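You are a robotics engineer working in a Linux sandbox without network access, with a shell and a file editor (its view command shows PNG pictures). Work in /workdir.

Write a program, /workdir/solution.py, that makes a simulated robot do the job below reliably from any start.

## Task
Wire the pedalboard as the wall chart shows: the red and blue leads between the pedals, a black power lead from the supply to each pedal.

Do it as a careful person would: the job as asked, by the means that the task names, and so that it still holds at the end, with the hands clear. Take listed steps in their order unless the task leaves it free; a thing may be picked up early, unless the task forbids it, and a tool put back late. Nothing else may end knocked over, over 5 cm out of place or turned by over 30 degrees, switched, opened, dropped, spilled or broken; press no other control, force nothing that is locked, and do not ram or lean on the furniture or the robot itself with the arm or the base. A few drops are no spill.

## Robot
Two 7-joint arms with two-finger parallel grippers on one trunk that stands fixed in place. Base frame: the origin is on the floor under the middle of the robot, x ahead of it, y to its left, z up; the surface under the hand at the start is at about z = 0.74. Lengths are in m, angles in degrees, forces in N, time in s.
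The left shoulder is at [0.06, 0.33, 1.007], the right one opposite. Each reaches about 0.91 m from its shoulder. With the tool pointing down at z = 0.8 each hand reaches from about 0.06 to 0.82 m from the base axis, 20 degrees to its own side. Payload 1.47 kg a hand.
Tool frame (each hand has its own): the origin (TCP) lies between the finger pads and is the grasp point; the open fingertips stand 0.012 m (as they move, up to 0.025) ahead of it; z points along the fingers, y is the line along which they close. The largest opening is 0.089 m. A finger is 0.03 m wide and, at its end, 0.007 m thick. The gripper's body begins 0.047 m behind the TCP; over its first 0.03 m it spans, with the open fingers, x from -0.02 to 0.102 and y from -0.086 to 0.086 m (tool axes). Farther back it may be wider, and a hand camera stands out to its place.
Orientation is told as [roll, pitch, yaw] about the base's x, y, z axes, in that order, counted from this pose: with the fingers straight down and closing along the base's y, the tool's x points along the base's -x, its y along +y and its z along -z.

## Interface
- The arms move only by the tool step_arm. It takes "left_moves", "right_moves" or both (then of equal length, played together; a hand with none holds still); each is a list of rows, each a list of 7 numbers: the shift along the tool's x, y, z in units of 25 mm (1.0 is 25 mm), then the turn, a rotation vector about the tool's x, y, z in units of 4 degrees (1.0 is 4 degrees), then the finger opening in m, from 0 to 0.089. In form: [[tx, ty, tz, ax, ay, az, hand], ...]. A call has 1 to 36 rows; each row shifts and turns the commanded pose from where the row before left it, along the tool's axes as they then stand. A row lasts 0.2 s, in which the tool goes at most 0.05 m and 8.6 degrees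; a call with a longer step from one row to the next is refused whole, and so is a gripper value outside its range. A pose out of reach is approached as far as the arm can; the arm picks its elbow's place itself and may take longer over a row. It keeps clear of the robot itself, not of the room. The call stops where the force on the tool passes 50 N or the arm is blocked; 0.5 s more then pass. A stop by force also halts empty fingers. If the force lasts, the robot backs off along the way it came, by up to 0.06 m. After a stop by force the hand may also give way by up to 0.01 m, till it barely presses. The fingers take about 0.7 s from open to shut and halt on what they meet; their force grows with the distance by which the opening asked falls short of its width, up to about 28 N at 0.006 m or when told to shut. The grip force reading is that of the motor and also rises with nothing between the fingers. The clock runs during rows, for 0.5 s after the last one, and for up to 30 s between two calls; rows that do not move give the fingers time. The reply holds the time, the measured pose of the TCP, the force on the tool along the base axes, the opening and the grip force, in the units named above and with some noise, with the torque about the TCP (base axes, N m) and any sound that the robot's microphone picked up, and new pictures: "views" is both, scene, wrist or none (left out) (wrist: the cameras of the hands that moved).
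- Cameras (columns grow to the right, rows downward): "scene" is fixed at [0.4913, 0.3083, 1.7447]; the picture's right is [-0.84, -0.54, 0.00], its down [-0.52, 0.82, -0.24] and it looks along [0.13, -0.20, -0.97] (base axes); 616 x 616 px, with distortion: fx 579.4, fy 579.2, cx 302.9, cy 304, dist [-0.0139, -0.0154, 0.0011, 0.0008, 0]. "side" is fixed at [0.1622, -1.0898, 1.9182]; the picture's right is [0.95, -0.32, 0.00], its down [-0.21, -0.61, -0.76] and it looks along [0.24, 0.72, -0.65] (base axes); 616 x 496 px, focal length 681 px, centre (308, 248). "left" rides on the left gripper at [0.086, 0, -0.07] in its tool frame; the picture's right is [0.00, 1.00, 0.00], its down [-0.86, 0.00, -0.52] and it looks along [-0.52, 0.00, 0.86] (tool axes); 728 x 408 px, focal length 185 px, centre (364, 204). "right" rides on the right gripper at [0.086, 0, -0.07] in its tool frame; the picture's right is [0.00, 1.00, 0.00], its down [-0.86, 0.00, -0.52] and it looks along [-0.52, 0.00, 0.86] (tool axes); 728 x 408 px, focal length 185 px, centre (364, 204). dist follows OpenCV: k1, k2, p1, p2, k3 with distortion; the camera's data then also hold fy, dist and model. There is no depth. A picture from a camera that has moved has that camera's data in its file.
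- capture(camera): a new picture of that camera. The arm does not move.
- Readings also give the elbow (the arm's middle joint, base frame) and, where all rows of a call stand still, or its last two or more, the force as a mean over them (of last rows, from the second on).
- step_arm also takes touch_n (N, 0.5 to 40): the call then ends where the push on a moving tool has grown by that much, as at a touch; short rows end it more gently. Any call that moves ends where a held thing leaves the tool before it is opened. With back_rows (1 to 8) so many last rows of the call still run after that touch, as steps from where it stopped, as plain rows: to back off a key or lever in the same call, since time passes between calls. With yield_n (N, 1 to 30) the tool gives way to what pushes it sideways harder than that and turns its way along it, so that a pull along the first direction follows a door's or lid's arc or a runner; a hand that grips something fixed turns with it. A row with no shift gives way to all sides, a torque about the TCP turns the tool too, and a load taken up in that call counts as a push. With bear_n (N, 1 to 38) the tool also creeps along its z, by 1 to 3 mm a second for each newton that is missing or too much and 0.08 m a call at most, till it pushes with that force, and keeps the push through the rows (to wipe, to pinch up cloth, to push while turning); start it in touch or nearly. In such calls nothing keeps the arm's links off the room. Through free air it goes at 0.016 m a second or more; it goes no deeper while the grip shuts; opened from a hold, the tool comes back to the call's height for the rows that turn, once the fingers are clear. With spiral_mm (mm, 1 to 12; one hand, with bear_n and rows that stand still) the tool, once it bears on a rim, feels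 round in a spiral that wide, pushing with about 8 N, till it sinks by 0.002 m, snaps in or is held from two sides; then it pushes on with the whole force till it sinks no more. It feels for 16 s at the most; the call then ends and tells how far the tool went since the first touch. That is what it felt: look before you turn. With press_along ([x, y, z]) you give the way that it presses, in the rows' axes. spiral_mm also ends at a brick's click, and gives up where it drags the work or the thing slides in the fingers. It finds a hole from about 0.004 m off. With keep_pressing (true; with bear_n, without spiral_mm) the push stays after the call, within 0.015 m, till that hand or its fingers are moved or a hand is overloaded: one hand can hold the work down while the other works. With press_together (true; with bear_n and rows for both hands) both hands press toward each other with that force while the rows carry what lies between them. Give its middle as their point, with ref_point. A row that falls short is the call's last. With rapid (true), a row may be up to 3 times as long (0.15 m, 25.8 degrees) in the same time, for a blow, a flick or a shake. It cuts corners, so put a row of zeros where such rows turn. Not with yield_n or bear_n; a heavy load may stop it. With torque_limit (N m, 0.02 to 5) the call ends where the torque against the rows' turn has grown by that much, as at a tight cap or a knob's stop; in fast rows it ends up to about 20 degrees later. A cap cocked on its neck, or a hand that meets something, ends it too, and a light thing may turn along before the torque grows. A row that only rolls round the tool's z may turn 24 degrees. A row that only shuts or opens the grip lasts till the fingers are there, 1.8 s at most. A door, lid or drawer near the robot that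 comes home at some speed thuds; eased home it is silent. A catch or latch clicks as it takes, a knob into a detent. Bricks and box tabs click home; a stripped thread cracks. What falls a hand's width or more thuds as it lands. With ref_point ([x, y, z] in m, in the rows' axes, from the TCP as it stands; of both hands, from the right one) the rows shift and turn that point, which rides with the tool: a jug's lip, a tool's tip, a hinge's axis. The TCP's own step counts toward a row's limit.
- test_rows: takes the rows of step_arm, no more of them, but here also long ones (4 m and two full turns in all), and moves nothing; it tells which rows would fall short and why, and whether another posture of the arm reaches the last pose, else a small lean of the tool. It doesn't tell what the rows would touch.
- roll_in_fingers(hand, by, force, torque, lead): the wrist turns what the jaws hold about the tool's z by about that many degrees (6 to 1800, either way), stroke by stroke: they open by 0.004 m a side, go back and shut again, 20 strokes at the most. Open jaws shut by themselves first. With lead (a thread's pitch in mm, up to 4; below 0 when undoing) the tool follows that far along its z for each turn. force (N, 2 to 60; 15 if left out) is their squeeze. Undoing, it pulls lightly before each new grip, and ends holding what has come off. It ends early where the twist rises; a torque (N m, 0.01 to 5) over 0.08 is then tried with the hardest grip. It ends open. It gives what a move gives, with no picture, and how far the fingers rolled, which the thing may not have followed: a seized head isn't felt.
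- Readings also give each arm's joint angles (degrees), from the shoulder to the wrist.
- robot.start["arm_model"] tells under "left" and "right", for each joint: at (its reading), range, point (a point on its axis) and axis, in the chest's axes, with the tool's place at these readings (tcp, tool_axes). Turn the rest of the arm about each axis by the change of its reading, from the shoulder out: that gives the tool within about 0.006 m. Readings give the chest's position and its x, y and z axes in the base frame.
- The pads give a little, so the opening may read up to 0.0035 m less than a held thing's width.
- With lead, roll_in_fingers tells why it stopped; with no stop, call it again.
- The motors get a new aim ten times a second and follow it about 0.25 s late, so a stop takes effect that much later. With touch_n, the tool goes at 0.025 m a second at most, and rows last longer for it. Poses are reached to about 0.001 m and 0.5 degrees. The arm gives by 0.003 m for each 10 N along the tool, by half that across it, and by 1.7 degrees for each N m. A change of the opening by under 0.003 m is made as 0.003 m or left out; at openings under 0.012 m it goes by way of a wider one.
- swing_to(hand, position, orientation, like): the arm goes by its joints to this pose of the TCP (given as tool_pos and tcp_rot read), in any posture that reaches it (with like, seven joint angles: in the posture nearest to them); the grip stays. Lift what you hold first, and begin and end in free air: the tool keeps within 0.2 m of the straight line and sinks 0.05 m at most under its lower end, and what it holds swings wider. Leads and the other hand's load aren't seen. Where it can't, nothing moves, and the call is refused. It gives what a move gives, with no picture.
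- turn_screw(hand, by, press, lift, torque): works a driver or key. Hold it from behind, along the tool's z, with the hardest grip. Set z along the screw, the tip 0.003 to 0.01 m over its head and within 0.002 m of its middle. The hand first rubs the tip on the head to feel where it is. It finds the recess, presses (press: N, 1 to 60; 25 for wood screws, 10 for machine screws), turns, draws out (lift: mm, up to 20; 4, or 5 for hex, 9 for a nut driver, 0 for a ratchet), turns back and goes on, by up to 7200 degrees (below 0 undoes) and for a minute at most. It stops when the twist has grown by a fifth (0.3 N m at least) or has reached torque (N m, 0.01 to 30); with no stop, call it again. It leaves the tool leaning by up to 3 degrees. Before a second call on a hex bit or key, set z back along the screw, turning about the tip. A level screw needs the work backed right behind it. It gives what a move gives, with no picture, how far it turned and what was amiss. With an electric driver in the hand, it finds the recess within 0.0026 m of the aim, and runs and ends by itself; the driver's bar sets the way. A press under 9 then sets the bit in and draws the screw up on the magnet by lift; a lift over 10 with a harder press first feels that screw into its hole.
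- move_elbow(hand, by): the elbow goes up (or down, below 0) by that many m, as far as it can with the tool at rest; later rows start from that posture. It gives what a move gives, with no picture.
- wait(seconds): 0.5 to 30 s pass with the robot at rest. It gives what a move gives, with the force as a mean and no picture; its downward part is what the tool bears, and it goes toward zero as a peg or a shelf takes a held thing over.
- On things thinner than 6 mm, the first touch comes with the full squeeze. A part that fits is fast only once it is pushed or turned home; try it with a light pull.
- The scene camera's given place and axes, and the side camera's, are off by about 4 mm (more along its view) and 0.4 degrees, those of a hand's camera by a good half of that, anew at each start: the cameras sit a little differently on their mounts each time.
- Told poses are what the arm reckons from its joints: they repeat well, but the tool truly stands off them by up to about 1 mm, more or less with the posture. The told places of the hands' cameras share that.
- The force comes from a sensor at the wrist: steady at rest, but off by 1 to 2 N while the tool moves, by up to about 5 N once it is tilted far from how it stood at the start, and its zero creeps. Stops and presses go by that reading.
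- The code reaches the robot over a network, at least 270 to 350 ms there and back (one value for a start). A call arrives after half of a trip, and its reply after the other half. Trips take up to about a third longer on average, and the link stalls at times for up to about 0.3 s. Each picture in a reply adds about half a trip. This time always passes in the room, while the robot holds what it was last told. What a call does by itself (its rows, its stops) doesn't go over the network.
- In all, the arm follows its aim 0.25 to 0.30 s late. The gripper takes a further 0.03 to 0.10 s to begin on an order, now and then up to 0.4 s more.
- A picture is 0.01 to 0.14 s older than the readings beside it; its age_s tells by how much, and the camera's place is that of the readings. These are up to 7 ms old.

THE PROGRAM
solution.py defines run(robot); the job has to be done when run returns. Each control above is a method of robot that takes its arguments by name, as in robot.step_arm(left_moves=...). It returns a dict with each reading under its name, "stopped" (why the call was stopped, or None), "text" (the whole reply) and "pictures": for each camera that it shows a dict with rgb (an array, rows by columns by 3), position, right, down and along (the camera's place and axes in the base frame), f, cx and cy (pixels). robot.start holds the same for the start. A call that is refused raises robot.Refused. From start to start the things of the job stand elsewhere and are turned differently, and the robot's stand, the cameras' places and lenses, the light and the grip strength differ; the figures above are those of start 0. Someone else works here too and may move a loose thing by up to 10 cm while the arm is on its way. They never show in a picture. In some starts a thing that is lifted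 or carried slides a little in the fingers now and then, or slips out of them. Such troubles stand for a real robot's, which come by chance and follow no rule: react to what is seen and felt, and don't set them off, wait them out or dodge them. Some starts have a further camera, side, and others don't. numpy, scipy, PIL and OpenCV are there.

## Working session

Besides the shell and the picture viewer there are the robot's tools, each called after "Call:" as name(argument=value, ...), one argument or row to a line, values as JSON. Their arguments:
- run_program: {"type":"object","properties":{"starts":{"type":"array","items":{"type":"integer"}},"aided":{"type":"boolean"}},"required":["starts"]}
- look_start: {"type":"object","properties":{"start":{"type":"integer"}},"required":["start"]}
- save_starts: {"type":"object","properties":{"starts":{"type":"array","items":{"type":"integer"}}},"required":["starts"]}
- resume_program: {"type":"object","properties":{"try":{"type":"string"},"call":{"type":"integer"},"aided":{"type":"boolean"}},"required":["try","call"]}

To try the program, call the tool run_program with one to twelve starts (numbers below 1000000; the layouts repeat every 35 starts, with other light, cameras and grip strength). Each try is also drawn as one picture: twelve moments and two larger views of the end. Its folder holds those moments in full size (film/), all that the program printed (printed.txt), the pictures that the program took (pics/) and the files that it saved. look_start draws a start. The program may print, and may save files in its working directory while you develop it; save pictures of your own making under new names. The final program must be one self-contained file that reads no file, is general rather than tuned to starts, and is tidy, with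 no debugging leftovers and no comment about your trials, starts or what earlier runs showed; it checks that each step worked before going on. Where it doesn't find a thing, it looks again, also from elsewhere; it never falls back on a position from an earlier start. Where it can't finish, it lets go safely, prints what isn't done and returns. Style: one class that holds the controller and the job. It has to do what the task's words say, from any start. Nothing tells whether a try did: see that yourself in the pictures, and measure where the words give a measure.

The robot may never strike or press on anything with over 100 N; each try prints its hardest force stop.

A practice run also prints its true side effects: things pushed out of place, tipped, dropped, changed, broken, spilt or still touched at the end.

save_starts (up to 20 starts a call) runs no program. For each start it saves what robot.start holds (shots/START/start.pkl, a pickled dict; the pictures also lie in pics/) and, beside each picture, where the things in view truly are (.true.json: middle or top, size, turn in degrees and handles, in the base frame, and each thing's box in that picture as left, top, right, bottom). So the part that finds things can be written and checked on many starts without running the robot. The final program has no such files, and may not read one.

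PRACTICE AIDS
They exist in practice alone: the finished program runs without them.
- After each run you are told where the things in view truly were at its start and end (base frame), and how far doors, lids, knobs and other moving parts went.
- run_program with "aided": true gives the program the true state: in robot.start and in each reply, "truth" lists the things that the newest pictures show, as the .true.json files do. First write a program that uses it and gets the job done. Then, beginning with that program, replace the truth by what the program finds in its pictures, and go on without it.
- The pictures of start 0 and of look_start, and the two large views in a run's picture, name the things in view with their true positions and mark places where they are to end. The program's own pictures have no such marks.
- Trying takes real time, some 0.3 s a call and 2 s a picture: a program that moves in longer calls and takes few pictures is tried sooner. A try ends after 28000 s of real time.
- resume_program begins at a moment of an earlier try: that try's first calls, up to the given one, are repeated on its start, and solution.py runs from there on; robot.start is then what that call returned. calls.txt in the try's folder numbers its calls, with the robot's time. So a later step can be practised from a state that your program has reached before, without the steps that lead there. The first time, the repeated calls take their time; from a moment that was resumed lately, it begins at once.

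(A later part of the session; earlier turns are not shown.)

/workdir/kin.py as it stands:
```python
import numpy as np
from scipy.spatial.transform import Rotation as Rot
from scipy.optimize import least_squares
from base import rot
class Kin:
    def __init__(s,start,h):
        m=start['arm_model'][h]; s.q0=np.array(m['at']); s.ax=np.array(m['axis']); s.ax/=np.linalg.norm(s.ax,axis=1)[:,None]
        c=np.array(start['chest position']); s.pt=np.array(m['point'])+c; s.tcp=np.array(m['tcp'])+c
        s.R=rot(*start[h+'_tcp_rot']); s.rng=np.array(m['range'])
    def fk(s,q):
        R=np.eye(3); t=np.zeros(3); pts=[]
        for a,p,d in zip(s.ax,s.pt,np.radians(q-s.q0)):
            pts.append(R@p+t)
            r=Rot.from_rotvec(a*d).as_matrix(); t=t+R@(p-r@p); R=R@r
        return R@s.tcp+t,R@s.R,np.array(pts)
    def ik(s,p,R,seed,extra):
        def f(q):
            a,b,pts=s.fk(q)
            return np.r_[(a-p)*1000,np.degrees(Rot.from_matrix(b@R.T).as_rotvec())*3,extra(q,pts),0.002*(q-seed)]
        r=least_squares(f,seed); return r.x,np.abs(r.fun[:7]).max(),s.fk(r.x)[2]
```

```bash
cd /workdir && cat src/d_job*
```

```text
    # ------------------------------------------------------------------ looking round

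    def lookouts(self, distance, shift, height=0.213, pitch=5, yaws=(180, -180)):
        """Poses from which the two hands' cameras see the board and the table before it."""
        left = min(0.17, 0.3 - self.board[1])
        return {"left": [self.before_board(distance, shift + left, height, pitch, yaws[0])],
                "right": [self.before_board(distance, shift - 0.2, height, pitch, yaws[1])]}

    def unfold(self):
        """Takes the hands apart, turning the way that their last joints allow, and home."""
        paths = {}
        for hand, side in SIDE.items():
            yaw = self.aim[hand][5]
            paths[hand] = [np.array([0.46, 0.2 * side, 1.02, 0, 0, yaw + 45 * np.sign(180 * side - yaw)])]
        self.move(paths)
        return self.go_home()

    def calibrate(self):
        """Finds the board, and the hand cameras' mounting errors from two opposite views of it."""
        self.go_home()
        distance, shift = ((0.05, -0.03), (0.1, -0.08), (0.02, 0.0))[next(self.looks) % 3]
        views = self.look(self.lookouts(distance, shift, 0.17, 20))
        views += self.look(self.lookouts(distance + 0.035, shift, 0.185, 15, (40, -10)))
        self.fit_board(views, calibrate=True)
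        self.note("calibrated", self.board, self.fit_quality, *self.mounts.values())
        return True

    def survey(self):
        """Updates the board's pose; gives pictures from over the sockets and from farther back."""
        self.go_home()
        self.opening = dict.fromkeys(SIDE, WIDE)
        back, shift = ((-0.02, -0.02), (0, 0), (0.03, -0.04))[next(self.looks) % 3]
        over = self.look(self.lookouts(0.1, shift))
        self.fit_board(over)
        return over, self.look(self.lookouts(0.19 + back, shift - 0.08))

    def gap_of(self, socket, spot):
        return FACE - local(self.board, spot)[0] - PLUGS[socket.colour]["half"]

    def check_sockets(self, views):
        """Takes back sockets whose plug has come loose; gives the plugs that are only part way in."""
        maps = self.colour_maps(views, self.board[:2] - 0.3, self.board[:2] + 0.3, SOCKET_HEIGHT)
        part_way, seen = {}, []
        for socket in self.tries:
            spot, score = self.find_in_socket(maps, socket)
            gap = self.gap_of(socket, spot)
            seen.append("%.0f/%.2f" % (1e3 * gap, score))
            if score < -0.15 or (score > 0.45 and gap > SEATED_GAP + 0.003):
                self.seated.discard(socket)
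            if socket not in self.seated and score > (-0.1 if socket in self.caught else 0.45):
                part_way[socket] = spot
        self.note("sockets", self.board, *seen, self.fit_quality)
        return part_way

    # ------------------------------------------------------------------ choosing a plug

    def choose_patch_plugs(self, maps, socket, partner):
        plugs = self.find_plugs(maps, socket.colour)
        if partner in self.seated:
            anchor = self.before_board(0.015, partner.y, 0)
            return [plug for plug, _ in plugs if math.dist(plug[:2], anchor[:2]) < 0.23][:1]
        plugs = [plug for plug, score in plugs[:2] if score > 0.6 * plugs[0][1]]
        return sorted(plugs, key=lambda plug: abs(local(self.board, plug[:3])[1] - socket.y + 0.05))

    def choose_power_plugs(self, maps, socket, partner):
        """A lead's first plug is one on the right; its second has to be known as the other end."""
        anchor, options = self.before_board(0.02, partner.y, 0)[:2], []
        for plug, score in self.find_plugs(maps, "black", self.other_end[5] if partner in self.seated else None):
            cable, seen = self.trace(maps, "black", plug)
            merit = 2 * min(score, 0.6) + seen.mean()
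            merit -= 0.5 * sum(math.dist(plug[:2], blank[:2]) < 0.02 for blank in self.blanks)
            if partner in self.seated:
                ahead, left, _ = local(self.other_end, plug[:3])
                merit += 2.5 * ramp(math.hypot(ahead + 0.005, 2 * left), 0.06, 0.01)
                merit += ramp(math.dist(cable[-1, :2], anchor), 0.15, 0.05)
                merit -= 3 * any(math.dist(plug[:2], other[:2]) < 0.011 for other in self.strangers)
            else:
                merit += plug[0] - 1.5 * ramp(plug[1], 0.1, 0.2)
            options.append((merit, plug))
        self.note("merits", *["(%d %d) %.2f" % (*(1e3 * p[:2]), m) for m, p in sorted(options, key=lambda o: -o[0])])
        merit, plug = max(options, key=lambda option: option[0], default=(0.0, None))
        if partner not in self.seated:
            return [plug] if options else []
        if merit < 2.5:
            self.crowded = True
            return [self.find_cable(maps, self.other_end)]
        self.other_end = plug
        return [plug]

    # ------------------------------------------------------------------ planning a grip and a way

    @staticmethod
    def hold_for(hand, colour, turn=180, lean=0.0):
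        """A hold on the rear of a plug's body that keeps the fingertips off the table it lies on.

        Turned by 180 degrees, the hand has its camera on the side of the tip; it leans to the rear."""
        height = 0.0015 + 0.015 * math.sin(math.radians(lean)) - PLUGS[colour]["radius"]
        grip = compose(np.array([-0.006, 0, height, 0, -lean, 0]), np.array([0, 0, FINGERTIP, 0, 0, turn]))
        return Hold(hand, colour, grip)

    def hold_to_insert(self, socket):
        return self.hold_for(socket.hand, socket.colour, lean=6 * ramp(self.stretch(socket), 0.695, 0.725))

    def stretch(self, socket):
        """How far the socket is from the shoulder of the arm that plugs it."""
        x, y = self.before_board(0.02, socket.y, 0)[:2]
        return math.dist((x, SIDE[socket.hand] * y), SHOULDER)

    @staticmethod
    def hand_at(hold, plug):
        """The pose of the hand when the plug that it holds has this pose."""
        pose = compose(plug, hold.grip)
        return np.r_[pose[:5], wrap(pose[5], 180 * SIDE[hold.hand])]

    @staticmethod
    def in_range(hand, pose):
        """Whether the hand reaches a pose, with its last joint in range and its camera off the wall."""
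        ahead, outward = pose[:2] * [1, SIDE[hand]] - SHOULDER
        joint = SIDE[hand] * pose[5] - math.degrees(math.atan2(outward, ahead))
        return (math.hypot(ahead, outward) < REACH and 35 < joint < (345 if hand == "left" else 322)
                and pose[1] + np.interp(pose[5], (185, 235), (0.06, 0.11)) < WALL)

    def clear_roll(self, hold, plug):
        """The least roll round the plug with which the hand stays off the board, if any."""
        ahead, aside, over = CAMERA_HOUSING
        hull = [(x, side * (AJAR / 2 + thick), height) for side in (1, -1)
                for x in (-0.015, 0, 0.015) for height, thick in FINGER_FLANK]
        hull = np.r_[hull, grid((-ahead, -ahead / 2), (-aside, aside), [over])] - [0, 0, FINGERTIP]
        boxes = self.solids()
        for roll in (0, 4, -4, 8, -8, 12, -12):
            hand = self.hand_at(hold, np.r_[plug[:3], roll, plug[4:]])
            points = local(self.board, place(hand, hull))[:, None]
            if np.maximum(boxes[:, 0] - points, points - boxes[:, 1]).max(2).min() > 0.003:
                return roll
        return None

    def on_bend(self, anchor, bend, height):
        """The pose of a patch lead's free plug when the cable bends by that angle from its socket."""
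        reach = 0.2 * np.exp(1j * np.radians(bend) * np.linspace(-0.3, 1.2, 40).clip(0, 1)).mean()
        return self.before_board(reach.real, anchor.y - reach.imag, height, 0, self.board[5] + 180 + bend)

    def way_for(self, plug, socket, partner, direct):
        """Poses that take a plug, without straining its lead, toward the socket if direct, else
        to a spot on the table from which it can be taken there."""
        radius = PLUGS[socket.colour]["radius"]
        x, y, _ = local(self.board, plug[:3])
        way = [shifted(plug, up=0.02), np.r_[place(plug, [-0.02, 0, 0.07]), 0, 0, plug[5]]]
        if socket.colour != "black" and partner in self.seated:
            bend = wrap(plug[5] - self.board[5] - 180, 60 * np.sign(partner.y - y))
            goal = (120 if direct else 55) * np.sign(partner.y - socket.y)
            bends = np.linspace(bend, goal, math.ceil(abs(goal - bend) / 40) + 1)[1:]
            way += [self.on_bend(partner, angle, 0.07) for angle in bends]
            return way if direct else way + [self.on_bend(partner, goal, radius)]
        if not direct:
            y += np.clip(plug[1], *((0.05, 0.3) if socket.hand == "left" else (-0.14, -0.04))) - plug[1]
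            distance, heading = np.clip(FACE - x, 0.15, 0.22), 90 if wrap(plug[5]) > 0 else -90
            return way + [self.before_board(distance, y, height, 0, heading) for height in (0.07, radius)]
        if socket.colour != "black":
            return way + [self.before_board(0.125, socket.y - 0.09, 0.21, 0, 55)]
        return way

    def plan(self, plugs, socket, partner):
        """Chooses a plug and a hold, and tells whether the plug can go straight to the socket.

        For that the hand's camera has to be on the side of the tip, where it is over the board."""
        holds = [self.hold_to_insert(socket)] + self.plain_holds(socket.hand, socket.colour)
        for hold, plug in itertools.product(holds, plugs):
            way = self.way_for(plug, socket, partner, direct=hold is holds[0])
            if (all(self.in_range(hold.hand, self.hand_at(hold, pose)) for pose in [plug] + way)
                    and self.clear_roll(hold, plug) is not None):
                return plug, hold, hold is holds[0]
        self.crowded = True
        raise Setback(f"the {socket.colour} plug cannot be gripped where it lies")

    def plain_holds(self, first, colour):
        hands = sorted(SIDE, key=lambda hand: hand != first)
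        return [self.hold_for(hand, colour, turn) for hand in hands for turn in (0, 180)]

    # ------------------------------------------------------------------ picking up and carrying

    def measure_plug(self, plug, hold, tipped):
        """Looks at the plug from close by, from its side and along it.

        A patch plug is tipped onto its tip by a cable that comes down from a socket."""
        hand, colour = hold.hand, hold.colour
        self.opening[hand] = AJAR
        above = np.r_[self.hand_at(hold, plug)[:2], TABLE + 0.1, 0, 0, self.hand_at(hold, plug)[5]]
        asides = [above + [0, 0, 0, 0, 0, turn] for turn in (-90, 90)]
        asides = sorted((pose for pose in asides if self.in_range(hand, pose)),
                        key=lambda pose: abs(abs(pose[5]) - 170))
        views = [self.look({hand: [pose]})[0] for pose in asides[:1] + [above]]
        maps = self.colour_maps(views, plug[:2] - 0.09, plug[:2] + 0.09)
        for seen, score in self.find_plugs(maps, colour, plug[5]):
            ahead, left, _ = local(plug, seen[:3])
            if score > 0.3 and abs(ahead) < 0.025 and abs(left) < 0.012 and abs(wrap(seen[5] - plug[5])) < 30:
                break
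        else:
            self.crowded = any(math.dist(plug[:2], blank[:2]) < 0.02 for blank in self.blanks)
            self.blanks.append(plug)
            raise Setback(f"the {colour} plug is no longer there")
        if colour == "black":
            seen = self.find_front(views[0], seen)
        elif tipped:
            seen += [0, 0, 0.0018, 0, 7.5, 0]
        self.note("fits", plug, seen, score)
        roll = self.clear_roll(hold, seen)
        if roll is None:
            self.crowded = True
            raise Setback(f"the {colour} plug lies too close to the board")
        return seen + [0, 0, 0, roll, 0, 0]

    def pick_up(self, plug, hold):
        """Grips the plug's body with the fingertips just off the table, or over a cable beside it."""
        hand, colour = hold.hand, hold.colour
        lean = (AJAR / 2 + 0.007) * abs(math.sin(math.radians(plug[3])))
        goal = shifted(self.hand_at(hold, plug), up=max(lean - 0.0007, 0))
        self.move({hand: [shifted(goal, up=0.05)]}, step=0.025)
        self.move({hand: [goal]}, step=0.003, free=False, touch_n=4)
        self.note("landed", goal, self.pose(hand) - goal)
        if local(goal, self.pose(hand)[:3])[2] > 0.0035:
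            self.crowded = True
            raise Setback(f"the fingers landed on something beside the {colour} plug")
        for second in (False, True):
            if second:
                self.grip(hand, AJAR)
                self.move({hand: [shifted(goal, up=0.003)]})
            width = self.grip(hand, 0.0)
            self.note("grasp", plug, width)
            if -0.0015 < width - 2 * PLUGS[colour]["radius"] < 0.001:
                self.hold = hold._replace(grip=np.r_[local(plug, self.pose(hand)[:3]) * [1, 0, 1], hold.grip[3:]])
                return
        self.crowded = width > 2 * PLUGS[colour]["radius"]
        raise Setback(f"the grip on the {colour} plug is {1000 * width:.1f} mm wide")

    def carry(self, poses, **options):
        """Takes the held plug through these poses, and checks that it is still there."""
        hand, colour = self.hold.hand, self.hold.colour
        try:
            self.move({hand: [self.hand_at(self.hold, pose) for pose in poses]}, **options)
        finally:
            if self.now[hand + "_grip_width"] < 2 * PLUGS[colour]["radius"] - 0.003:
                plug = self.held(self.pose(hand))
                self.way_back, self.other_end = [], np.r_[plug[:2], TABLE + POWER["radius"], 0, 0, plug[5]]
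                raise Setback(f"the {colour} plug slipped out of the fingers")

    def let_go(self, hand):
        """Lays a plug that is still held down at the end of its way back, and lifts the open hand."""
        way, self.way_back = self.way_back[::-1], []
        try:
            if way[1:]:
                self.carry(way[:-1], step=0.02, free=False)
            if way:
                self.carry(way[-1:], step=0.003, free=False, touch_n=4)
        finally:
            if self.opening[hand] == 0:
                self.grip(hand, LOOSE)
            for low in sorted(SIDE, key=lambda other: other != hand):
                self.rise(low)

    def tug(self, socket):
        """Draws the held power lead to the right till the left camera sees which plug follows, and
        that plug lies within reach of the left hand and of the socket."""
        def watch():
            views = self.views_of({**self.now, **self.robot.capture(camera="left")})
            return self.colour_maps(views, (self.board[0] - 0.45, -0.2), (self.board[0] + 0.05, 0.56))

        anchor, before, stride = self.before_board(0.02, socket.y, 0), watch(), 0.05
        for _ in range(7):
            plug = self.way_back[-1] - [0, stride, 0, 0, 0, 0]
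            if plug[1] < -0.46 or not self.in_range(socket.hand, self.hand_at(self.hold, plug)):
                break
            self.way_back.append(plug)
            self.carry([plug], step=0.02)
            followers, self.strangers, stride = [], [], 0.04
            for other, score in self.find_plugs(watch(), "black", 90):
                earlier = self.plug_scores(before, "black", other[:3] + 0.002 * grid((-1, 0, 1), (-1, 0, 1), [0]), other[5]).max()
                self.note("watch", other, score, earlier, math.dist(other[:2], plug[:2]))
                if earlier > score - 0.15:
                    self.strangers.append(other)
                elif score - max(earlier, 0) > 0.3 and 0.43 < math.dist(other[:2], plug[:2]) < 0.55:
                    followers.append(other)
            if followers:
                self.other_end = followers[0]
                excess = max(math.dist(self.other_end[:2], anchor[:2]) - 0.455, self.other_end[1] - 0.36)
                self.note("follower", self.other_end, excess)
                if excess < 0:
                    return
                stride = excess + 0.012
        raise Setback("no plug was seen to follow the black lead")

    def pull_clear(self, maps, plug, socket):
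        """Parts a crowded plug from its neighbours: takes its cable where there is room for the
        fingers and draws it out. A power plug that crowds a patch plug goes in its stead."""
        colour = socket.colour
        for other, score in self.find_plugs(maps, "black") if colour != "black" else ():
            if score > 0.4 and math.dist(other[:2], plug[:2]) < 0.045:
                plug, colour = other, "black"
                break
        beside = grid(np.linspace(-0.021, 0.021, 8), np.outer((-1, 1), np.arange(0.007, 0.02, 0.003)).flat, [0])
        options = []
        for spot, seen in list(zip(*self.trace(maps, colour, plug)))[6:30]:
            (x, y, height), length = local(self.board, spot[:3]), math.dist(spot[:2], plug[:2])
            out = self.before_board(FACE - x if FACE - x > 0.13 else 0.15 + 0.6 * length, y, height, 0, spot[5])
            way = [spot, out, shifted(out, ahead=-0.07)]
            clutter = sum(self.read_map(maps, kind, place(spot, beside)[None]).mean() for kind in PLUGS)
            options += [(clutter + length, length, hold, way)
                        for hold in self.plain_holds(socket.hand, colour)
                        if seen and all(self.in_range(hold.hand, self.hand_at(hold, pose))
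                                        and self.clear_roll(hold, pose) == 0 for pose in way)][:1]
        if not options:
            return False
        _, length, hold, way = min(options, key=lambda option: option[0])
        hand, spot = hold.hand, way[0]
        low, *way = (self.hand_at(hold, pose) for pose in way)
        self.note("pull", plug, spot, hand, len(options))
        self.make_room(hand)
        self.opening[hand] = LOOSE
        try:
            self.move({hand: [shifted(low, up=0.12), shifted(low, up=0.02)]}, step=0.03)
            self.move({hand: [shifted(low, up=-0.001)]}, step=0.003, free=False, touch_n=4)
            self.note("pulling", self.pose(hand) - low)
            width = self.grip(hand, 0.0)
            self.note("pulling", width)
            if width < 0.001:
                raise Setback(f"the fingers missed the {colour} cable")
            self.move({hand: [shifted(low, up=0.01)]})
            self.move({hand: [shifted(pose, up=0.01) for pose in way]}, step=0.005, free=False, touch_n=5)
            self.note("pulled", self.pose(hand) - way[-1], self.now[hand + "_grip_width"])
            end = self.pose(hand)[:2]
            toward = unit(plug[:2] - end)
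            self.other_end = np.r_[end + length * toward, plug[2], 0, 0, math.degrees(math.atan2(*toward[::-1]))]
        finally:
            self.let_go(hand)
        return True

    # ------------------------------------------------------------------ plugging in

    def at_socket(self, socket, depth, height=SOCKET_HEIGHT):
        """A plug's pose with its tip that deep in the socket, rolled toward a far shoulder."""
        plug = PLUGS[socket.colour]
        pose = self.before_board(plug["half"] + plug["pin"] - depth, socket.y, height, 0, self.board[5])
        pose[3] = -20 * SIDE[socket.hand] * ramp(self.stretch(socket), 0.67, 0.71)
        return pose

    def bring_over(self, socket):
        """Takes the hand to a spot over and before the socket, and checks the board from there."""
        for _ in range(3):
            ready = self.at_socket(socket, -0.015, 0.09)
            self.carry([ready], step=0.03, views="wrist")
            self.fit_board(self.views_of(self.now))
            self.note("refit", self.board, self.at_socket(socket, -0.015, 0.09) - ready, self.fit_quality)
            if math.dist(ready[:3], self.at_socket(socket, -0.015, 0.09)[:3]) < 0.015:
                return ready
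        raise Setback("the board does not stay in one place")

    def held(self, pose):
        """The pose of the plug in a hand that has this pose."""
        return compose(pose, inverse(self.hold.grip))

    def progress(self, socket):
        """How deep the plug is in the socket, and how far left and up of it, going by the hand."""
        spot = local(self.at_socket(socket, 0), self.held(self.pose(socket.hand))[:3])
        self.note("at", (1e3 * spot).round(1), self.force(socket.hand), self.now.get("heard") or "",
                  (self.now["stopped"] or "")[28:60])
        return spot

    def push(self, socket, plug, depth, step=0.05, **options):
        """Aims the plug, from this pose, straight on to that depth."""
        mouth = self.at_socket(socket, 0)
        goal = np.r_[place(mouth, [depth, *local(mouth, plug[:3])[1:]]), plug[3:]]
        self.carry([goal], step=step, free=False, **options)

    def find_mouth(self, socket):
        """Brings the tip into the socket, feeling round for it where it meets the rim."""
        hand, idle = socket.hand, self.force(socket.hand)
        self.push(socket, self.held(self.aim[hand]), PLUGS[socket.colour]["pin"] + 0.003, 0.003, touch_n=5)
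        depth = self.progress(socket)[0]
        if depth < 0.005 and socket not in self.seated:
            self.play({hand: [[0.0] * 7] * 3}, bear_n=6, spiral_mm=6, press_along=[1, 0, 0])
            self.aim[hand] = self.pose(hand) - np.r_[self.force(hand) - idle, 0, 0, 0] / STIFFNESS
            if self.progress(socket)[0] < min(depth + 0.0015, 0.003) and socket not in self.seated:
                raise Setback(f"the plug did not find {socket.name}")

    def slide_in(self, socket):
        """Levels a patch plug whose tip is in the mouth, and slides it in up to the catch.

        The hand stands higher or lower than planned mostly because the plug is tilted in it."""
        depth, left, up = self.progress(socket)
        level = shifted(self.at_socket(socket, depth), left=left, up=0.25 * up)
        level[4] = -math.degrees(0.75 * up / 0.04)
        self.carry([level], free=False)
        self.push(socket, level, PATCH["pin"], 0.003, touch_n=7)
        if self.progress(socket)[0] < 0.006:
            raise Setback(f"the plug binds in the mouth of {socket.name}")

    def hold_board(self, socket):
        """Holds the board down with the idle hand, shut, on a top where there are no controls."""
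        if socket.hand == "left":
            hand, x, y = "right", -0.022, np.clip(socket.y - 0.19, -0.222, -0.15)
        else:
            hand, x, y = "left", 0.026, 0.028 if socket.y < -0.17 else 0.093
        top = self.before_board(FACE - x, y, TOP, 0, self.board[5])
        top[3:5] = -10 * SIDE[hand], -20 * ramp(math.dist(top[:2] * [1, SIDE[hand]], SHOULDER), 0.66, 0.76)
        touch = self.hand_at(Hold(hand, None, np.array([0, 0, FINGERTIP, 0, 0, 180])), top)
        self.opening[hand] = 0.0
        self.move({hand: [touch + [0, 0, height, 0, 0, 0] for height in (0.1, 0.015)]})
        idle = self.force(hand)
        self.move({hand: [touch - [0, 0, 0.01, 0, 0, 0]]}, step=0.004, free=False, touch_n=4)
        if not self.now["stopped"]:
            raise Setback(f"the {hand} hand did not find the top of the board")
        for _ in range(3):
            lack = 24 - (self.force(hand) - idle)[2]
            if lack > 4:
                self.move({hand: [self.aim[hand] - np.array([0.26, 0, 1, 0, 0, 0]) * lack / 2000]}, free=False)
        self.note("holding", self.pose(hand) - touch, self.aim[hand] - self.pose(hand), self.force(hand))

    def press_home(self, socket):
        """Takes the plug past the catch with short, firm pushes, while the board is held.

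        The arm sags under such a push, which would jam the pin; so it is aimed a little upward."""
        if socket not in self.seated:
            self.hold_board(socket)
        plug, straight = PLUGS[socket.colour], self.held(self.pose(socket.hand))
        for share in plug["pushes"]:
            if socket not in self.seated:
                depth = self.progress(socket)[0]
                goal = max(depth + share * plug["catch"], plug["pin"]) + 0.006
                self.push(socket, straight, depth - 0.003)
                self.push(socket, straight - plug["sag"] * SAG, goal)
                self.note("holding", self.force("right" if socket.hand == "left" else "left"))
                self.push(socket, straight, self.progress(socket)[0])

    def insert(self, socket):
        """Plugs the held plug in. Where that fails it is drawn out again, unless the catch holds it."""
        self.carry([self.at_socket(socket, -0.013), self.at_socket(socket, -0.008)], step=0.015)
        self.way_back.append(self.at_socket(socket, -0.015))
        self.entered = socket
        self.find_mouth(socket)
        if socket.colour != "black" and socket not in self.seated:
            self.slide_in(socket)
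        self.press_home(socket)
        if socket not in self.seated:
            self.push(socket, self.held(self.aim[socket.hand]), -0.01, 0.003, touch_n=5)
            self.progress(socket)
            if self.now["stopped"]:
                self.caught.add(socket)
                self.way_back = []
            raise Setback(f"the plug did not snap into {socket.name}")
        self.way_back = []

    # ------------------------------------------------------------------ the job

    def make_room(self, hand):
        self.move({idle: [HOME[idle][0]] for idle in SIDE if idle != hand})

    def connect(self, views, socket, partner):
        """One try at plugging one end of a lead into a socket; partner is the other end's socket."""
        maps = self.colour_maps(views, (self.board[0] - 0.45, -0.5), (self.board[0] + 0.05, 0.56))
        choose = self.choose_power_plugs if socket.colour == "black" else self.choose_patch_plugs
        plugs = choose(maps, socket, partner)
        crowded, self.crowded = self.crowded, False
        if not plugs:
            raise Setback(f"no loose {socket.colour} plug is in sight")
        cramped = socket.colour == "black" and self.clear_roll(self.hold_to_insert(socket), plugs[0]) != 0
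        if (crowded or cramped) and self.pull_clear(maps, plugs[0], socket):
            return
        plug, hold, direct = self.plan(plugs, socket, partner)
        self.note("plan", plug, hold.hand, hold.grip[3:].round(1), direct)
        self.make_room(hold.hand)
        try:
            plug = self.measure_plug(plug, hold, tipped=partner in self.seated)
            self.pick_up(plug, hold)
            way = self.way_for(plug, socket, partner, direct)
            if direct:
                self.way_back = [plug] + way
                self.carry(way, step=0.03)
                if socket.colour == "black" and partner not in self.seated:
                    self.tug(socket)
                self.way_back.append(self.bring_over(socket))
                self.insert(socket)
            else:
                self.way_back, self.other_end = way[:-3:-1], way[-1]
                self.carry(way[:-1], step=0.03)
        finally:
            self.let_go(hold.hand)

    def finish(self, socket, spot):
        """Grips a plug that stands in its socket, levels it and presses it home.

        One that already looked home and cannot be pressed any farther has no snap left to give."""
        hand, plug = socket.hand, PLUGS[socket.colour]
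        self.hold = self.hold_to_insert(socket)
        self.caught.discard(socket)
        self.make_room(hand)
        self.opening[hand] = LOOSE
        try:
            self.bring_over(socket)
            gap = self.gap_of(socket, spot)
            depth = plug["pin"] - max(gap, plug["catch"])
            self.pick_up(self.at_socket(socket, depth) - [0, 0, 0.0013, 0, 3, 0], self.hold)
            self.caught.add(socket)
            self.entered = socket
            self.carry([self.at_socket(socket, depth)], free=False)
            self.press_home(socket)
            if gap < SEATED_GAP:
                self.seated.add(socket)
        finally:
            self.let_go(hand)

    def advance(self):
        """Looks at the table and works at the first open socket; tells whether the work is over."""
        self.entered = None
        over, before = self.survey()
        part_way = self.check_sockets(over)
        for lead in WIRING:
            socket, partner = sorted(lead, key=lambda socket: socket in self.seated)
            if socket not in self.seated:
                if self.tries[socket] == TRIES:
                    break
                self.tries[socket] += 1
                self.note("socket", socket.name)
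                if socket in part_way:
                    self.finish(socket, part_way[socket])
                else:
                    self.connect(over + before, socket, partner)
                return False
        return True

    def repeat(self, step, times):
        """Does a step till it tells that it is done, going on after setbacks."""
        for _ in range(times):
            try:
                if step():
                    return True
            except (Setback, self.robot.Refused) as setback:
                print(f"Setback: {str(setback)[:110]}")
                self.note("SETBACK", str(setback)[:110])
        return False

    def work(self):
        checked = self.repeat(self.unfold, 2) and self.repeat(self.calibrate, 4) and self.repeat(self.advance, 60)
        self.repeat(self.go_home, 3)
        missing = [socket.name for lead in WIRING for socket in lead if socket not in self.seated]
        if missing:
            print("Not done: no plug is home in", ", ".join(missing))
        else:
            print("All ten plugs are home." if checked else "Not done: the last check of the plugs.")
```

```bash
cd /workdir && cat src/b_see* ; cat src/dev1*; cat lg.py; cat ins.sh
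```

```text
    # ------------------------------------------------------------------ pictures

    def views_of(self, reply):
        """The reply's pictures, each with a mask of what the camera's own hand leaves free."""
        views = []
        for name, picture in reply["pictures"].items():
            free = np.ones(picture["rgb"].shape[:2], np.float32)
            if name in SIDE:
                gap = 810 * reply[name + "_grip_width"]
                hand = np.array([(0, 204), (0, 131), (1.1 * gap - 5, 131), (0.9 * gap - 5, 66),
                                 (gap - 5, 16), (gap + 20, 16), (gap + 62, 81),
                                 (0.6 * gap + 175, 141), (270, 204)])
                for side in (1, -1):
                    corners = hand * [side, 1] + [picture["cx"], picture["cy"]]
                    cv2.fillPoly(free, [corners.astype(np.int32)], 0)
            views.append(dict(
                name=name, rgb=picture["rgb"].astype(np.float32), free=free, mixes={},
                eye=np.array(picture["position"], float), f=picture["f"],
                axes=np.array([picture["right"], picture["down"], picture["along"]], float),
                centre=np.array([picture["cx"], picture["cy"]]) - 0.5))
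        return views

    def project(self, view, points, mounts=None):
        """Pixels of points, with the camera's mounting error; far off for points behind it."""
        mount = (mounts or self.mounts).get(view["name"], np.zeros(6))
        axes = Rotation.from_rotvec(mount[3:]).as_matrix() @ view["axes"]
        ray = (points - view["eye"] - mount[:3] @ view["axes"]) @ axes.T
        return ray[..., :2] / np.maximum(ray[..., 2:], 1e-3) * view["f"] + view["centre"]

    def measure_edges(self, view, pose, mounts, reach):
        """Finds the board's outline in a picture, within reach (m) of where the pose puts it.

        Gives the points in view, the edge's pixel and normal at each, and a weight."""
        found = [(np.zeros((0, 3)), np.zeros((0, 2)), np.zeros((0, 2)), np.zeros(0))]
        for mix, points, along, outward in self.board_outline(local(pose, view["eye"])):
            depth = (place(pose, points) - view["eye"]) @ view["axes"][2]
            if not (depth > 0.04).any():
                continue
            if mix not in view["mixes"]:
                view["mixes"][mix] = cv2.GaussianBlur(view["rgb"] @ np.float32(mix), (0, 0), 0.7)
            pixels, ahead, outside = (self.project(view, place(pose, points + 0.001 * step), mounts)
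                                      for step in (0, along, outward))
            tangent = unit(ahead - pixels)
            normal = tangent[:, ::-1] * [1, -1]
            normal *= np.sign(((outside - pixels) * normal).sum(1, keepdims=True))
            span = max(2.5, reach * view["f"] / np.median(depth[depth > 0.04]))
            steps = np.arange(-span - 1, span + 1.01, 0.5)
            lines = pixels[:, None] + steps[:, None] * normal[:, None]
            profile = sum(sample(view["mixes"][mix], lines + k * tangent[:, None])
                          for k in (-1.2, 0, 1.2)) / 3
            fall, steps = profile[:, :-4] - profile[:, 4:], steps[2:-2]
            best = np.argmax(fall * np.exp(-0.5 * (steps / span) ** 2), 1).clip(1, len(steps) - 2)
            before, peak, after = (fall[np.arange(len(best)), best + k] for k in (-1, 0, 1))
            shift = steps[best] + 0.25 * (before - after) / np.minimum(
                before - 2 * peak + after, -1e-6)
            is_edge = (peak >= before) & (peak >= after) & (peak > 4)
            weight = is_edge * peak / (abs(peak) + 12)
            seen = (depth > 0.04) & (sample(view["free"], lines).min(1) > 0.99)
            edge = pixels + (is_edge * shift)[:, None] * normal
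            found.append((points[seen], edge[seen], normal[seen], weight[seen]))
        return [np.concatenate(part) for part in zip(*found)]

    def align(self, views, pose, calibrate):
        """Fits the board's pose to its edges, and with calibrate the hand cameras' mounting errors.

        Gives both, the number of outline points that agree, and their share of those in view."""
        hands = list(SIDE) if calibrate else []
        scale = np.r_[0.05, 0.05, 0, 0, 0, 10, np.tile([0.0025, 0.0025, 0.003, 0.004, 0.004, 0.004], len(hands))]
        start = np.r_[pose, np.zeros(6 * len(hands))]

        def unpack(state):
            values = start + scale * state
            return values[:6], dict(zip(hands, values[6:].reshape(-1, 6))) or self.mounts

        def misses(state):
            fitted, mounts = unpack(state)
            return np.concatenate([((self.project(view, place(fitted, points), mounts) - edge) * normal).sum(1)
                                   for view, (points, edge, normal, _) in zip(views, edges)])

        state = np.zeros(len(scale))
        for reach in (0.008, 0.005, 0.004, 0.003, 0.002, 0.002):
            edges = [self.measure_edges(view, *unpack(state), reach) for view in views]
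            weight, miss = np.concatenate([e[3] for e in edges]), misses(state)
            slope = np.stack([(misses(state + 1e-4 * step) - miss) / 1e-4
                              for step in np.eye(len(state))], 1)
            change = np.zeros(len(state))
            for _ in range(8):
                trust = weight / (1 + ((miss + slope @ change) / max(0.5, 150 * reach)) ** 2)
                change = -np.linalg.solve(slope.T @ (trust[:, None] * slope) + np.eye(len(state)),
                                          slope.T @ (trust * miss) + state)
            state += change
        agree = int(((abs(misses(state)) < 0.9) & (weight > 0)).sum())
        return *unpack(state), agree, agree / max(len(weight), 1)

    # ------------------------------------------------------------------ seeing the board

    @staticmethod
    def board_outline(eye, names=tuple(UNITS)):
        """Points on the units' silhouettes as seen from eye, with directions along and out."""
        outline = []
        for name in names:
            box, mix = UNITS[name]
            facing = np.array([eye < box[0], eye > box[1]])
            points, along = [], []
            for a, i, j in itertools.product(range(3), (0, 1), (0, 1)):
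                b, c = (a + 1) % 3, (a + 2) % 3
                if facing[i, b] != facing[j, c]:
                    count = int((box[1, a] - box[0, a]) / 0.007)
                    edge = np.linspace(box[0], box[1], count + 2)[1:-1]
                    edge[:, b], edge[:, c] = box[i, b], box[j, c]
                    points += list(edge)
                    along += [np.eye(3)[a]] * count
            points, along = np.array(points), np.array(along)
            shown = np.ones(len(points), bool)
            for other in set(UNITS) - {name}:
                cuts = (UNITS[other][0][:, None] + [[[-0.002]], [[0.002]]] - points) / (eye - points)
                enter, leave = cuts.min(0).max(1), cuts.max(0).min(1)
                shown &= (enter > leave) | (leave < 0)
            outward = unit(np.cross(along, points - eye))
            outward *= np.sign(((points - box.mean(0)) * outward).sum(1, keepdims=True))
            outline.append((mix, points[shown], along[shown], outward[shown]))
        return outline

    def search_board(self, views):
        """The board's rough pose, from the green and the orange pedal side by side."""
        hues = []
        for view in views:
            logs = np.log(cv2.GaussianBlur(view["rgb"], (0, 0), 1.0) + 6)
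            redness = logs[..., 0] - logs[..., 1]
            for name, hue in (("compressor", ramp(-redness, 0.15, 0.4)),
                              ("overdrive", ramp(redness, 0.5, 0.8))):
                hues.append((view, name, cv2.GaussianBlur((hue - 0.3) * view["free"], (0, 0), 1.0)))
        pose = np.array([0.65, 0.1, TABLE, 0, 0, 0])
        for fine, spans, steps in ((False, (0.3, 0.39, 42), (0.015, 0.015, 6)),
                                   (True, (0.045, 0.021, 21), (0.003, 0.003, 1.2))):
            xs, ys, yaws = (middle + np.arange(-span, span + 1e-6, step)
                            for middle, span, step in zip(pose[[0, 1, 5]], spans, steps))
            places = grid(xs, ys, [TABLE])
            score = np.zeros((len(yaws), len(places)))
            for view, name, hue in hues:
                if fine:
                    _, rim, _, outward = self.board_outline(local(pose, view["eye"]), [name])[0]
                    points = np.r_[(rim - 0.004 * outward)[::2], (rim + 0.004 * outward)[::2]]
                    signs = np.repeat([1, -1], len(points) // 2)
                else:
                    low, high = UNITS[name][0]
                    points = low + grid((0.03, 0.25, 0.5, 0.9), (0.1, 0.5, 0.9), [1]) * (high - low)
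                    signs = np.ones(len(points))
                for row, yaw in zip(score, yaws):
                    turned = place(np.array([0, 0, 0, 0, 0, yaw]), points)
                    row += warp(hue, self.project(view, places[:, None] + turned)) @ signs
            turn, spot = np.unravel_index(score.argmax(), score.shape)
            pose = np.r_[places[spot], 0, 0, yaws[turn]]
        return pose

    def fit_board(self, views, calibrate=False):
        """Updates the board's pose from these views, whether it has stayed or been moved."""
        fits = [self.align(views, guess, calibrate) for guess in (self.board, self.search_board(views))]
        pose, mounts, agree, share = fits[int(fits[1][2] > 1.2 * fits[0][2])]
        self.fit_quality = [(a, round(s, 2), *(1e3 * (p - self.board)[:2]).round().tolist()) for p, _, a, s in fits]
        if agree < 20 or share < 0.25:
            raise Setback("the board was not found")
        self.board, self.mounts = pose, mounts

    # ------------------------------------------------------------------ seeing plugs

    def colour_maps(self, views, low, high, height=0.007):
        """How red, blue and black each cell between two corners looks, at a height over the table.

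        The board is left out, and so are the plugs in it that stand over that height."""
        xs, ys = np.arange(low[0], high[0], CELL), np.arange(low[1], high[1], CELL)
        cells = np.stack(np.meshgrid(xs, ys, [TABLE + height], indexing="ij"), -1)[:, :, 0]
        disc = cv2.getStructuringElement(cv2.MORPH_ELLIPSE, (19, 19))
        sums, total = np.zeros((3, len(xs), len(ys))), 0.0
        for view in views:
            free = view["free"].copy()
            for near, far in [BOARD_SHADOW, *self.solids()] if height < SOCKET_HEIGHT else BOARD_SOLIDS:
                corners = place(self.board, grid((near[0], far[0]), np.linspace(near[1], far[1], 12),
                                                 (near[2], far[2])))
                corners = corners[(corners - view["eye"]) @ view["axes"][2] > 0.015]
                if len(corners) > 2:
                    hull = cv2.convexHull(self.project(view, corners).astype(np.int32))
                    cv2.fillConvexPoly(free, hull, 0)
            pixels = self.project(view, cells)
            steep = ramp(unit(view["eye"] - cells)[..., 2], 0.3, 1.0)
            weight = (warp(free, pixels) > 0.99) * steep ** 4
            if weight.max() < 0.01:
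                continue
            top = warp(cv2.GaussianBlur(view["rgb"], (0, 0), 0.5), pixels) + 2
            tints = top[weight > 0.2 * weight.max()]
            r, g, b = np.moveaxis(top / np.median(tints / tints[:, 1:2], 0), -1, 0)
            light = cv2.morphologyEx(cv2.GaussianBlur(g, (0, 0), 1.0), cv2.MORPH_CLOSE, disc)
            yellow = cv2.GaussianBlur(ramp((g - b) / (g + 0.1 * light), 0.3, 0.45), (0, 0), 2.0)
            cloth = cv2.morphologyEx(np.float32(yellow > 0.6), cv2.MORPH_CLOSE, disc)
            red, blue = ramp((r - g) / light, 0.15, 0.7), ramp((b - r) / light, 0.3, 0.8)
            black = ramp(1 - r / light, 0.2, 0.75) * (1 - blue)
            sums += weight * np.array([red, blue, black]) * (1 - cv2.dilate(cloth, np.ones((7, 7))))
            total += weight
        maps = np.float32(sums / np.maximum(total, 1e-4))
        return dict(zip(PLUGS, maps), corner=np.array(low[:2]))

    def solids(self):
        """Boxes, in the board's axes, round the board and the plugs that sit in it."""
        boxes = list(BOARD_SOLIDS)
        for socket in self.seated:
            plug = PLUGS[socket.colour]
            size = np.array([plug["half"] + 0.005, plug["radius"], plug["radius"]])
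            middle = np.array([FACE - size[0], socket.y, SOCKET_HEIGHT])
            boxes.append([middle - size, middle + size])
        return np.array(boxes)

    @staticmethod
    def read_map(maps, colour, points):
        return warp(maps[colour], ((points[..., :2] - maps["corner"]) / CELL)[..., ::-1])

    def plug_scores(self, maps, colour, spots, heading):
        """How well the map shows a plug's body, with a cable behind it, at each spot."""
        radius, half = PLUGS[colour]["radius"], PLUGS[colour]["half"]
        across = np.arange(-0.006, 0.0061, CELL)

        def read(along, aside):
            turned = place(np.array([0, 0, 0, 0, 0, heading]), grid(along, aside, [0]))
            return self.read_map(maps, colour, spots[:, None] + turned).reshape(len(spots), len(along), -1)

        body, tail = np.linspace(0.002 - half, half - 0.002, 6), half + np.array([0.012, 0.019, 0.026, 0.033])
        parts = ((1.0, body, radius - 0.002), (-0.6, body, radius + 0.0045),
                 (-0.4, (half + 0.004, half + 0.007), 0.0045), (-0.25, (-half - 0.012, -half - 0.02), 0.0065))
        behind, ahead = (read(sign * tail, across).max(2).mean(1) for sign in (-1, 1))
        return (sum(share * read(along, (-aside, aside)).mean((1, 2)) for share, along, aside in parts)
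                + 0.6 * np.minimum(behind - 0.7, 0) - 0.2 * ahead)

    def find_plugs(self, maps, colour, facing=None):
        """Poses of the plugs of one colour that lie on the table, each with a score, best first.

        Where another cable makes it doubtful which end is the tip, facing is the likely heading."""
        radius, half = PLUGS[colour]["radius"], PLUGS[colour]["half"]
        solid = cv2.GaussianBlur(maps[colour], (0, 0), 0.003 / CELL)
        spots = np.argwhere(solid > 0.5)[:20000] * CELL + maps["corner"]
        if not len(spots):
            return []
        spots = np.c_[spots, np.full(len(spots), TABLE + radius)]
        headings = np.arange(0, 360, 6.0)
        scores = np.array([self.plug_scores(maps, colour, spots, heading) for heading in headings])
        if facing is not None:
            scores -= 0.25 * ramp(abs(wrap(headings - facing)), 40, 120)[:, None]
        best, plugs = scores.max(0), []
        while best.max() > 0.2 and len(plugs) < 10:
            spot = best.argmax()
            plugs.append((np.r_[spots[spot], 0, 0, headings[scores[:, spot].argmax()]], best[spot]))
            apart = local(plugs[-1][0], spots)
            best[np.hypot(apart[:, 0] / (2.2 * half), apart[:, 1] / (1.6 * radius)) < 1] = 0
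        return plugs

    def find_in_socket(self, maps, socket):
        """Where a plug that stands in the socket has its middle, and the score for that."""
        plug = PLUGS[socket.colour]
        offsets = grid(np.arange(-0.003, plug["pin"] + 0.003, 0.0005), (-0.001, 0, 0.001), [0])
        spots = place(self.before_board(plug["half"], socket.y, SOCKET_HEIGHT, 0, self.board[5]), -offsets)
        scores = self.plug_scores(maps, socket.colour, spots, self.board[5])
        return spots[scores.argmax()], scores.max()

    def trace(self, maps, colour, plug):
        """Follows a cable from its plug for a power lead's length, straight on at crossings.

        Gives poses along it that face the plug, and whether a cable was seen at each."""
        stride, bends = 0.005, grid(np.arange(-24, 25, 3), np.arange(-15, 16, 1.5))
        angles = np.radians(bends[:, :1] + bends[:, 1:] * np.arange(7))
        arcs = stride * np.cumsum(np.exp(1j * angles), 1)
        effort = 0.0004 * bends[:, 0] ** 2 + 0.003 * bends[:, 1] ** 2
        heading = -np.exp(1j * np.radians(plug[5]))
        here, poses, seen = complex(*plug[:2]) + 0.02 * heading, [], []
        for _ in range(round((CABLE + 0.01) / stride)):
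            ahead = here + heading * arcs
            cover = ramp(self.read_map(maps, colour, np.stack([ahead.real, ahead.imag], -1)), 0.1, 0.6)
            best = np.argmax(cover.mean(1) - effort)
            here, heading = ahead[best, 0], heading * arcs[best, 0] / stride
            poses.append([here.real, here.imag, plug[2], 0, 0, np.angle(-heading, deg=True)])
            seen.append(cover[best, 0] > 0.4)
        return np.array(poses), np.array(seen)

    def find_cable(self, maps, near):
        """The pose of a hidden power plug, close to near, behind which a cable is best seen."""
        tail = grid(np.arange(-0.065, -0.019, 0.003), [0], [0])
        changes = grid((-0.02, 0), np.arange(-0.024, 0.025, 0.003), [0], [0], [0], range(-45, 46, 9))
        return max((compose(near, change) for change in changes),
                   key=lambda pose: self.read_map(maps, "black", place(pose, tail)[None]).mean())

    def find_front(self, view, plug):
        """Moves a power plug's pose along its axis to where the dark body meets the bright pin."""
        along = np.arange(-0.016, 0.0161, 0.0005)
        probes = place(plug, grid(POWER["half"] + 0.001 + along, np.linspace(-0.0045, 0.0045, 7), [0]))
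        light = np.log(sample(view["rgb"][..., 0], self.project(view, probes)) + 10)
        rise = np.correlate(light.reshape(len(along), -1).mean(1), [-1] * 4 + [0] + [1] * 4)
        return shifted(plug, ahead=along[4 + rise.argmax()])

    def note(self, *what):
        def short(v):
            if isinstance(v, np.ndarray) and len(v) == 6:
                return "[" + " ".join("%.1f" % x for x in v * [1e3, 1e3, 1e3, 1, 1, 1]) + "]"
            return "%.4f" % v if isinstance(v, float) else str(v)
        with open("notes.txt", "a") as f:
            f.write("%d t=%.0f " % (self.robot.count, self.now["time_s"]) + " ".join(map(short, what)) + "\n")


class Logged:
    def __init__(self, robot):
        self.inner, self.start, self.Refused, self.count = robot, robot.start, robot.Refused, 0
        self.write("start", {}, robot.start)

    def write(self, name, args, reply):
        import json
        entry = {k: v for k, v in reply.items() if k != "pictures"}
        entry.update(call=name, n=self.count, args=args, pics=list(reply.get("pictures", {})))
        with open("log.jsonl", "a") as f:
            f.write(json.dumps(entry, default=lambda v: np.asarray(v).tolist()) + "\n")

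    def __getattr__(self, name):
        def call(**args):
            reply = getattr(self.inner, name)(**args)
            self.count += 1
            self.write(name, args, reply)
            return reply
        return call


def run(robot):
    job = PedalboardJob(Logged(robot))
    job.work()
    print("time", job.now["time_s"])
import json,sys,glob,numpy as np
from kin import Kin
def L(run,s): return [json.loads(l) for l in open(f'/workdir/runs/{run:03d}_start{s}/log.jsonl')]
def show(run,s,a,b,hand='left'):
    G=L(run,s); K=Kin(G[0],'left')
    N={}
    for l in open(f'/workdir/runs/{run:03d}_start{s}/notes.txt'): N.setdefault(int(l.split()[0]),[]).append(l.split(None,2)[2].strip())
    for e in G:
        if a<=e['n']<=b:
            h=hand
            q=np.array(e['left_joint angles']); p=K.fk(q)[2]
            ar=e['args']; nr=len(ar.get('left_moves',ar.get('right_moves',[])))
            print(e['n'],'%.0f'%e['time_s'],e['call'][:5],nr,''.join(k[0].upper() for k in ar if 'moves' in k),np.round(np.array(e[h+'_tool_pos'])*1e3).astype(int).tolist(),np.round(e[h+'_tcp_rot']).astype(int).tolist(),'F',np.round(e[h+'_wrist_force']).astype(int).tolist(),
              *(('J7 %d e %d c %d'%(q[6],e['left_elbow'][1]*1e3,(0.83*e['left_elbow'][1]+0.17*p[5,1])*1e3),) if h=='left' else ()),(e['stopped'] or '')[15:75],'SNAP' if 'snap' in e['text'] else '')
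            for n in N.get(e['n'],[]): print('      ',n[:200])
if __name__=='__main__': show(int(sys.argv[1]),int(sys.argv[2]),int(sys.argv[3]),int(sys.argv[4]),*sys.argv[5:])
#!/bin/bash
# ins.sh RUN START : compact insertion log
grep -E " (socket|at|holding|SETBACK|sockets) " /workdir/runs/$(printf %03d $1)_start$2/notes.txt | python -c "
import sys,re
line=''
for l in sys.stdin:
    w=l.split(None,3); k=w[2]; r=w[3].strip()
    if k=='sockets': b=re.match(r'\[(\S+) (\S+) \S+ \S+ \S+ (\S+)\]',r); board='%.0f/%s'%(float(b[1]),b[3])
    elif k=='socket': print(line); line='%s %s B%s:'%(w[0],r,board)
    elif k=='at':
        v=[float(x) for x in re.findall(r'-?\d+\.\d*',r.split(')')[0])[:6]]
        s=' %.0f,%.0f,%.0f(%.0f,%.0f)%s'%(v[0],v[1],v[2],v[3],v[5],'!' if 'snap' in r else 'T' if 'force on' in r else 'S' if 'sank' in r else '')
        if s==globals().get('prev'): continue
        prev=s
        line+=s.replace('-0,','0,').replace('-0(','0(').replace('-0)','0)')
    elif k=='holding':
        v=[float(x) for x in re.findall(r'-?\d+\.\d*',r)][-3:]; line+=' H(%.0f,%.0f)'%(v[0],v[2]) if abs(v[2])>8 else ''
    else: line+=' X:'+r[:40]
print(line,'end',board)"
```

```bash
cd /workdir && ls runs/028_start187; sed -n '136,146p;205,213p' runs/028_start187/calls.txt | cut -c1-300; head -c 1500 runs/028_start187/log.jsonl
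```

```text
calls.txt
film
film.png
log.jsonl
notes.txt
pics
printed.txt
solution.py
136 307.3 s step_arm
137 308.3 s step_arm
138 309.3 s step_arm
139 310.3 s step_arm
140 311.6 s step_arm
141 313.8 s step_arm
142 316.1 s step_arm
143 318.5 s swing_to
144 321.0 s swing_to
145 323.6 s step_arm
146 325.6 s step_arm
205 471.3 s step_arm
206 472.3 s step_arm
207 473.5 s step_arm
208 475.5 s step_arm
209 477.5 s step_arm
210 479.8 s step_arm
211 482.1 s swing_to
212 484.0 s swing_to
213 487.2 s step_arm
{"stopped": null, "text": "time_s: 0.0\nleft_tool_pos: [0.3998, 0.2323, 1.0516]\nleft_tcp_rot: [-0.2, 0.1, 0.1]\nleft_wrist_force: [0.0, 0.0, 0.0]\nleft_ft_torque: [0.0, 0.0, 0.0]\nleft_grip_width: 0.0887\nleft_grip_force: 0.0\nleft_joint angles: [24.0, -24.6, -6.5, 126.7, -2.6, 77.9, -161.3]\nleft_elbow: [-0.006, 0.3661, 1.2951]\nright_tool_pos: [0.4455, -0.1256, 1.0167]\nright_tcp_rot: [0.0, 0.0, 0.0]\nright_wrist_force: [0.0, 0.0, 0.0]\nright_ft_torque: [0.0, 0.0, 0.0]\nright_grip_width: 0.0887\nright_grip_force: 0.0\nright_joint angles: [46.5, -8.3, -17.5, 117.3, -2.6, 70.6, -149.9]\nright_elbow: [0.0757, -0.3363, 1.3039]\nchest position: [-0.0, 0.0, 1.0071]\nchest axes: [[1.0, 0.0, 0.0], [0.0, 1.0, 0.0], [0.0, 0.0, 1.0]]", "time_s": 0.0, "left_tool_pos": [0.3998, 0.2323, 1.0516], "left_tcp_rot": [-0.2, 0.1, 0.1], "left_wrist_force": [0.0, 0.0, 0.0], "left_ft_torque": [0.0, 0.0, 0.0], "left_grip_width": 0.0887, "left_grip_force": 0.0, "left_joint angles": [24.0, -24.6, -6.5, 126.7, -2.6, 77.9, -161.3], "left_elbow": [-0.006, 0.3661, 1.2951], "right_tool_pos": [0.4455, -0.1256, 1.0167], "right_tcp_rot": [0.0, 0.0, 0.0], "right_wrist_force": [0.0, 0.0, 0.0], "right_ft_torque": [0.0, 0.0, 0.0], "right_grip_width": 0.0887, "right_grip_force": 0.0, "right_joint angles": [46.5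, -8.3, -17.5, 117.3, -2.6, 70.6, -149.9], "right_elbow": [0.0757, -0.3363, 1.3039], "chest position": [-0.0, 0.0, 1.0071], "chest axes": [[1.0, 0.0, 0.0], [0.0, 1.0, 0.0], [0.0, 0.0, 1.0]], "truth": [{"na
```

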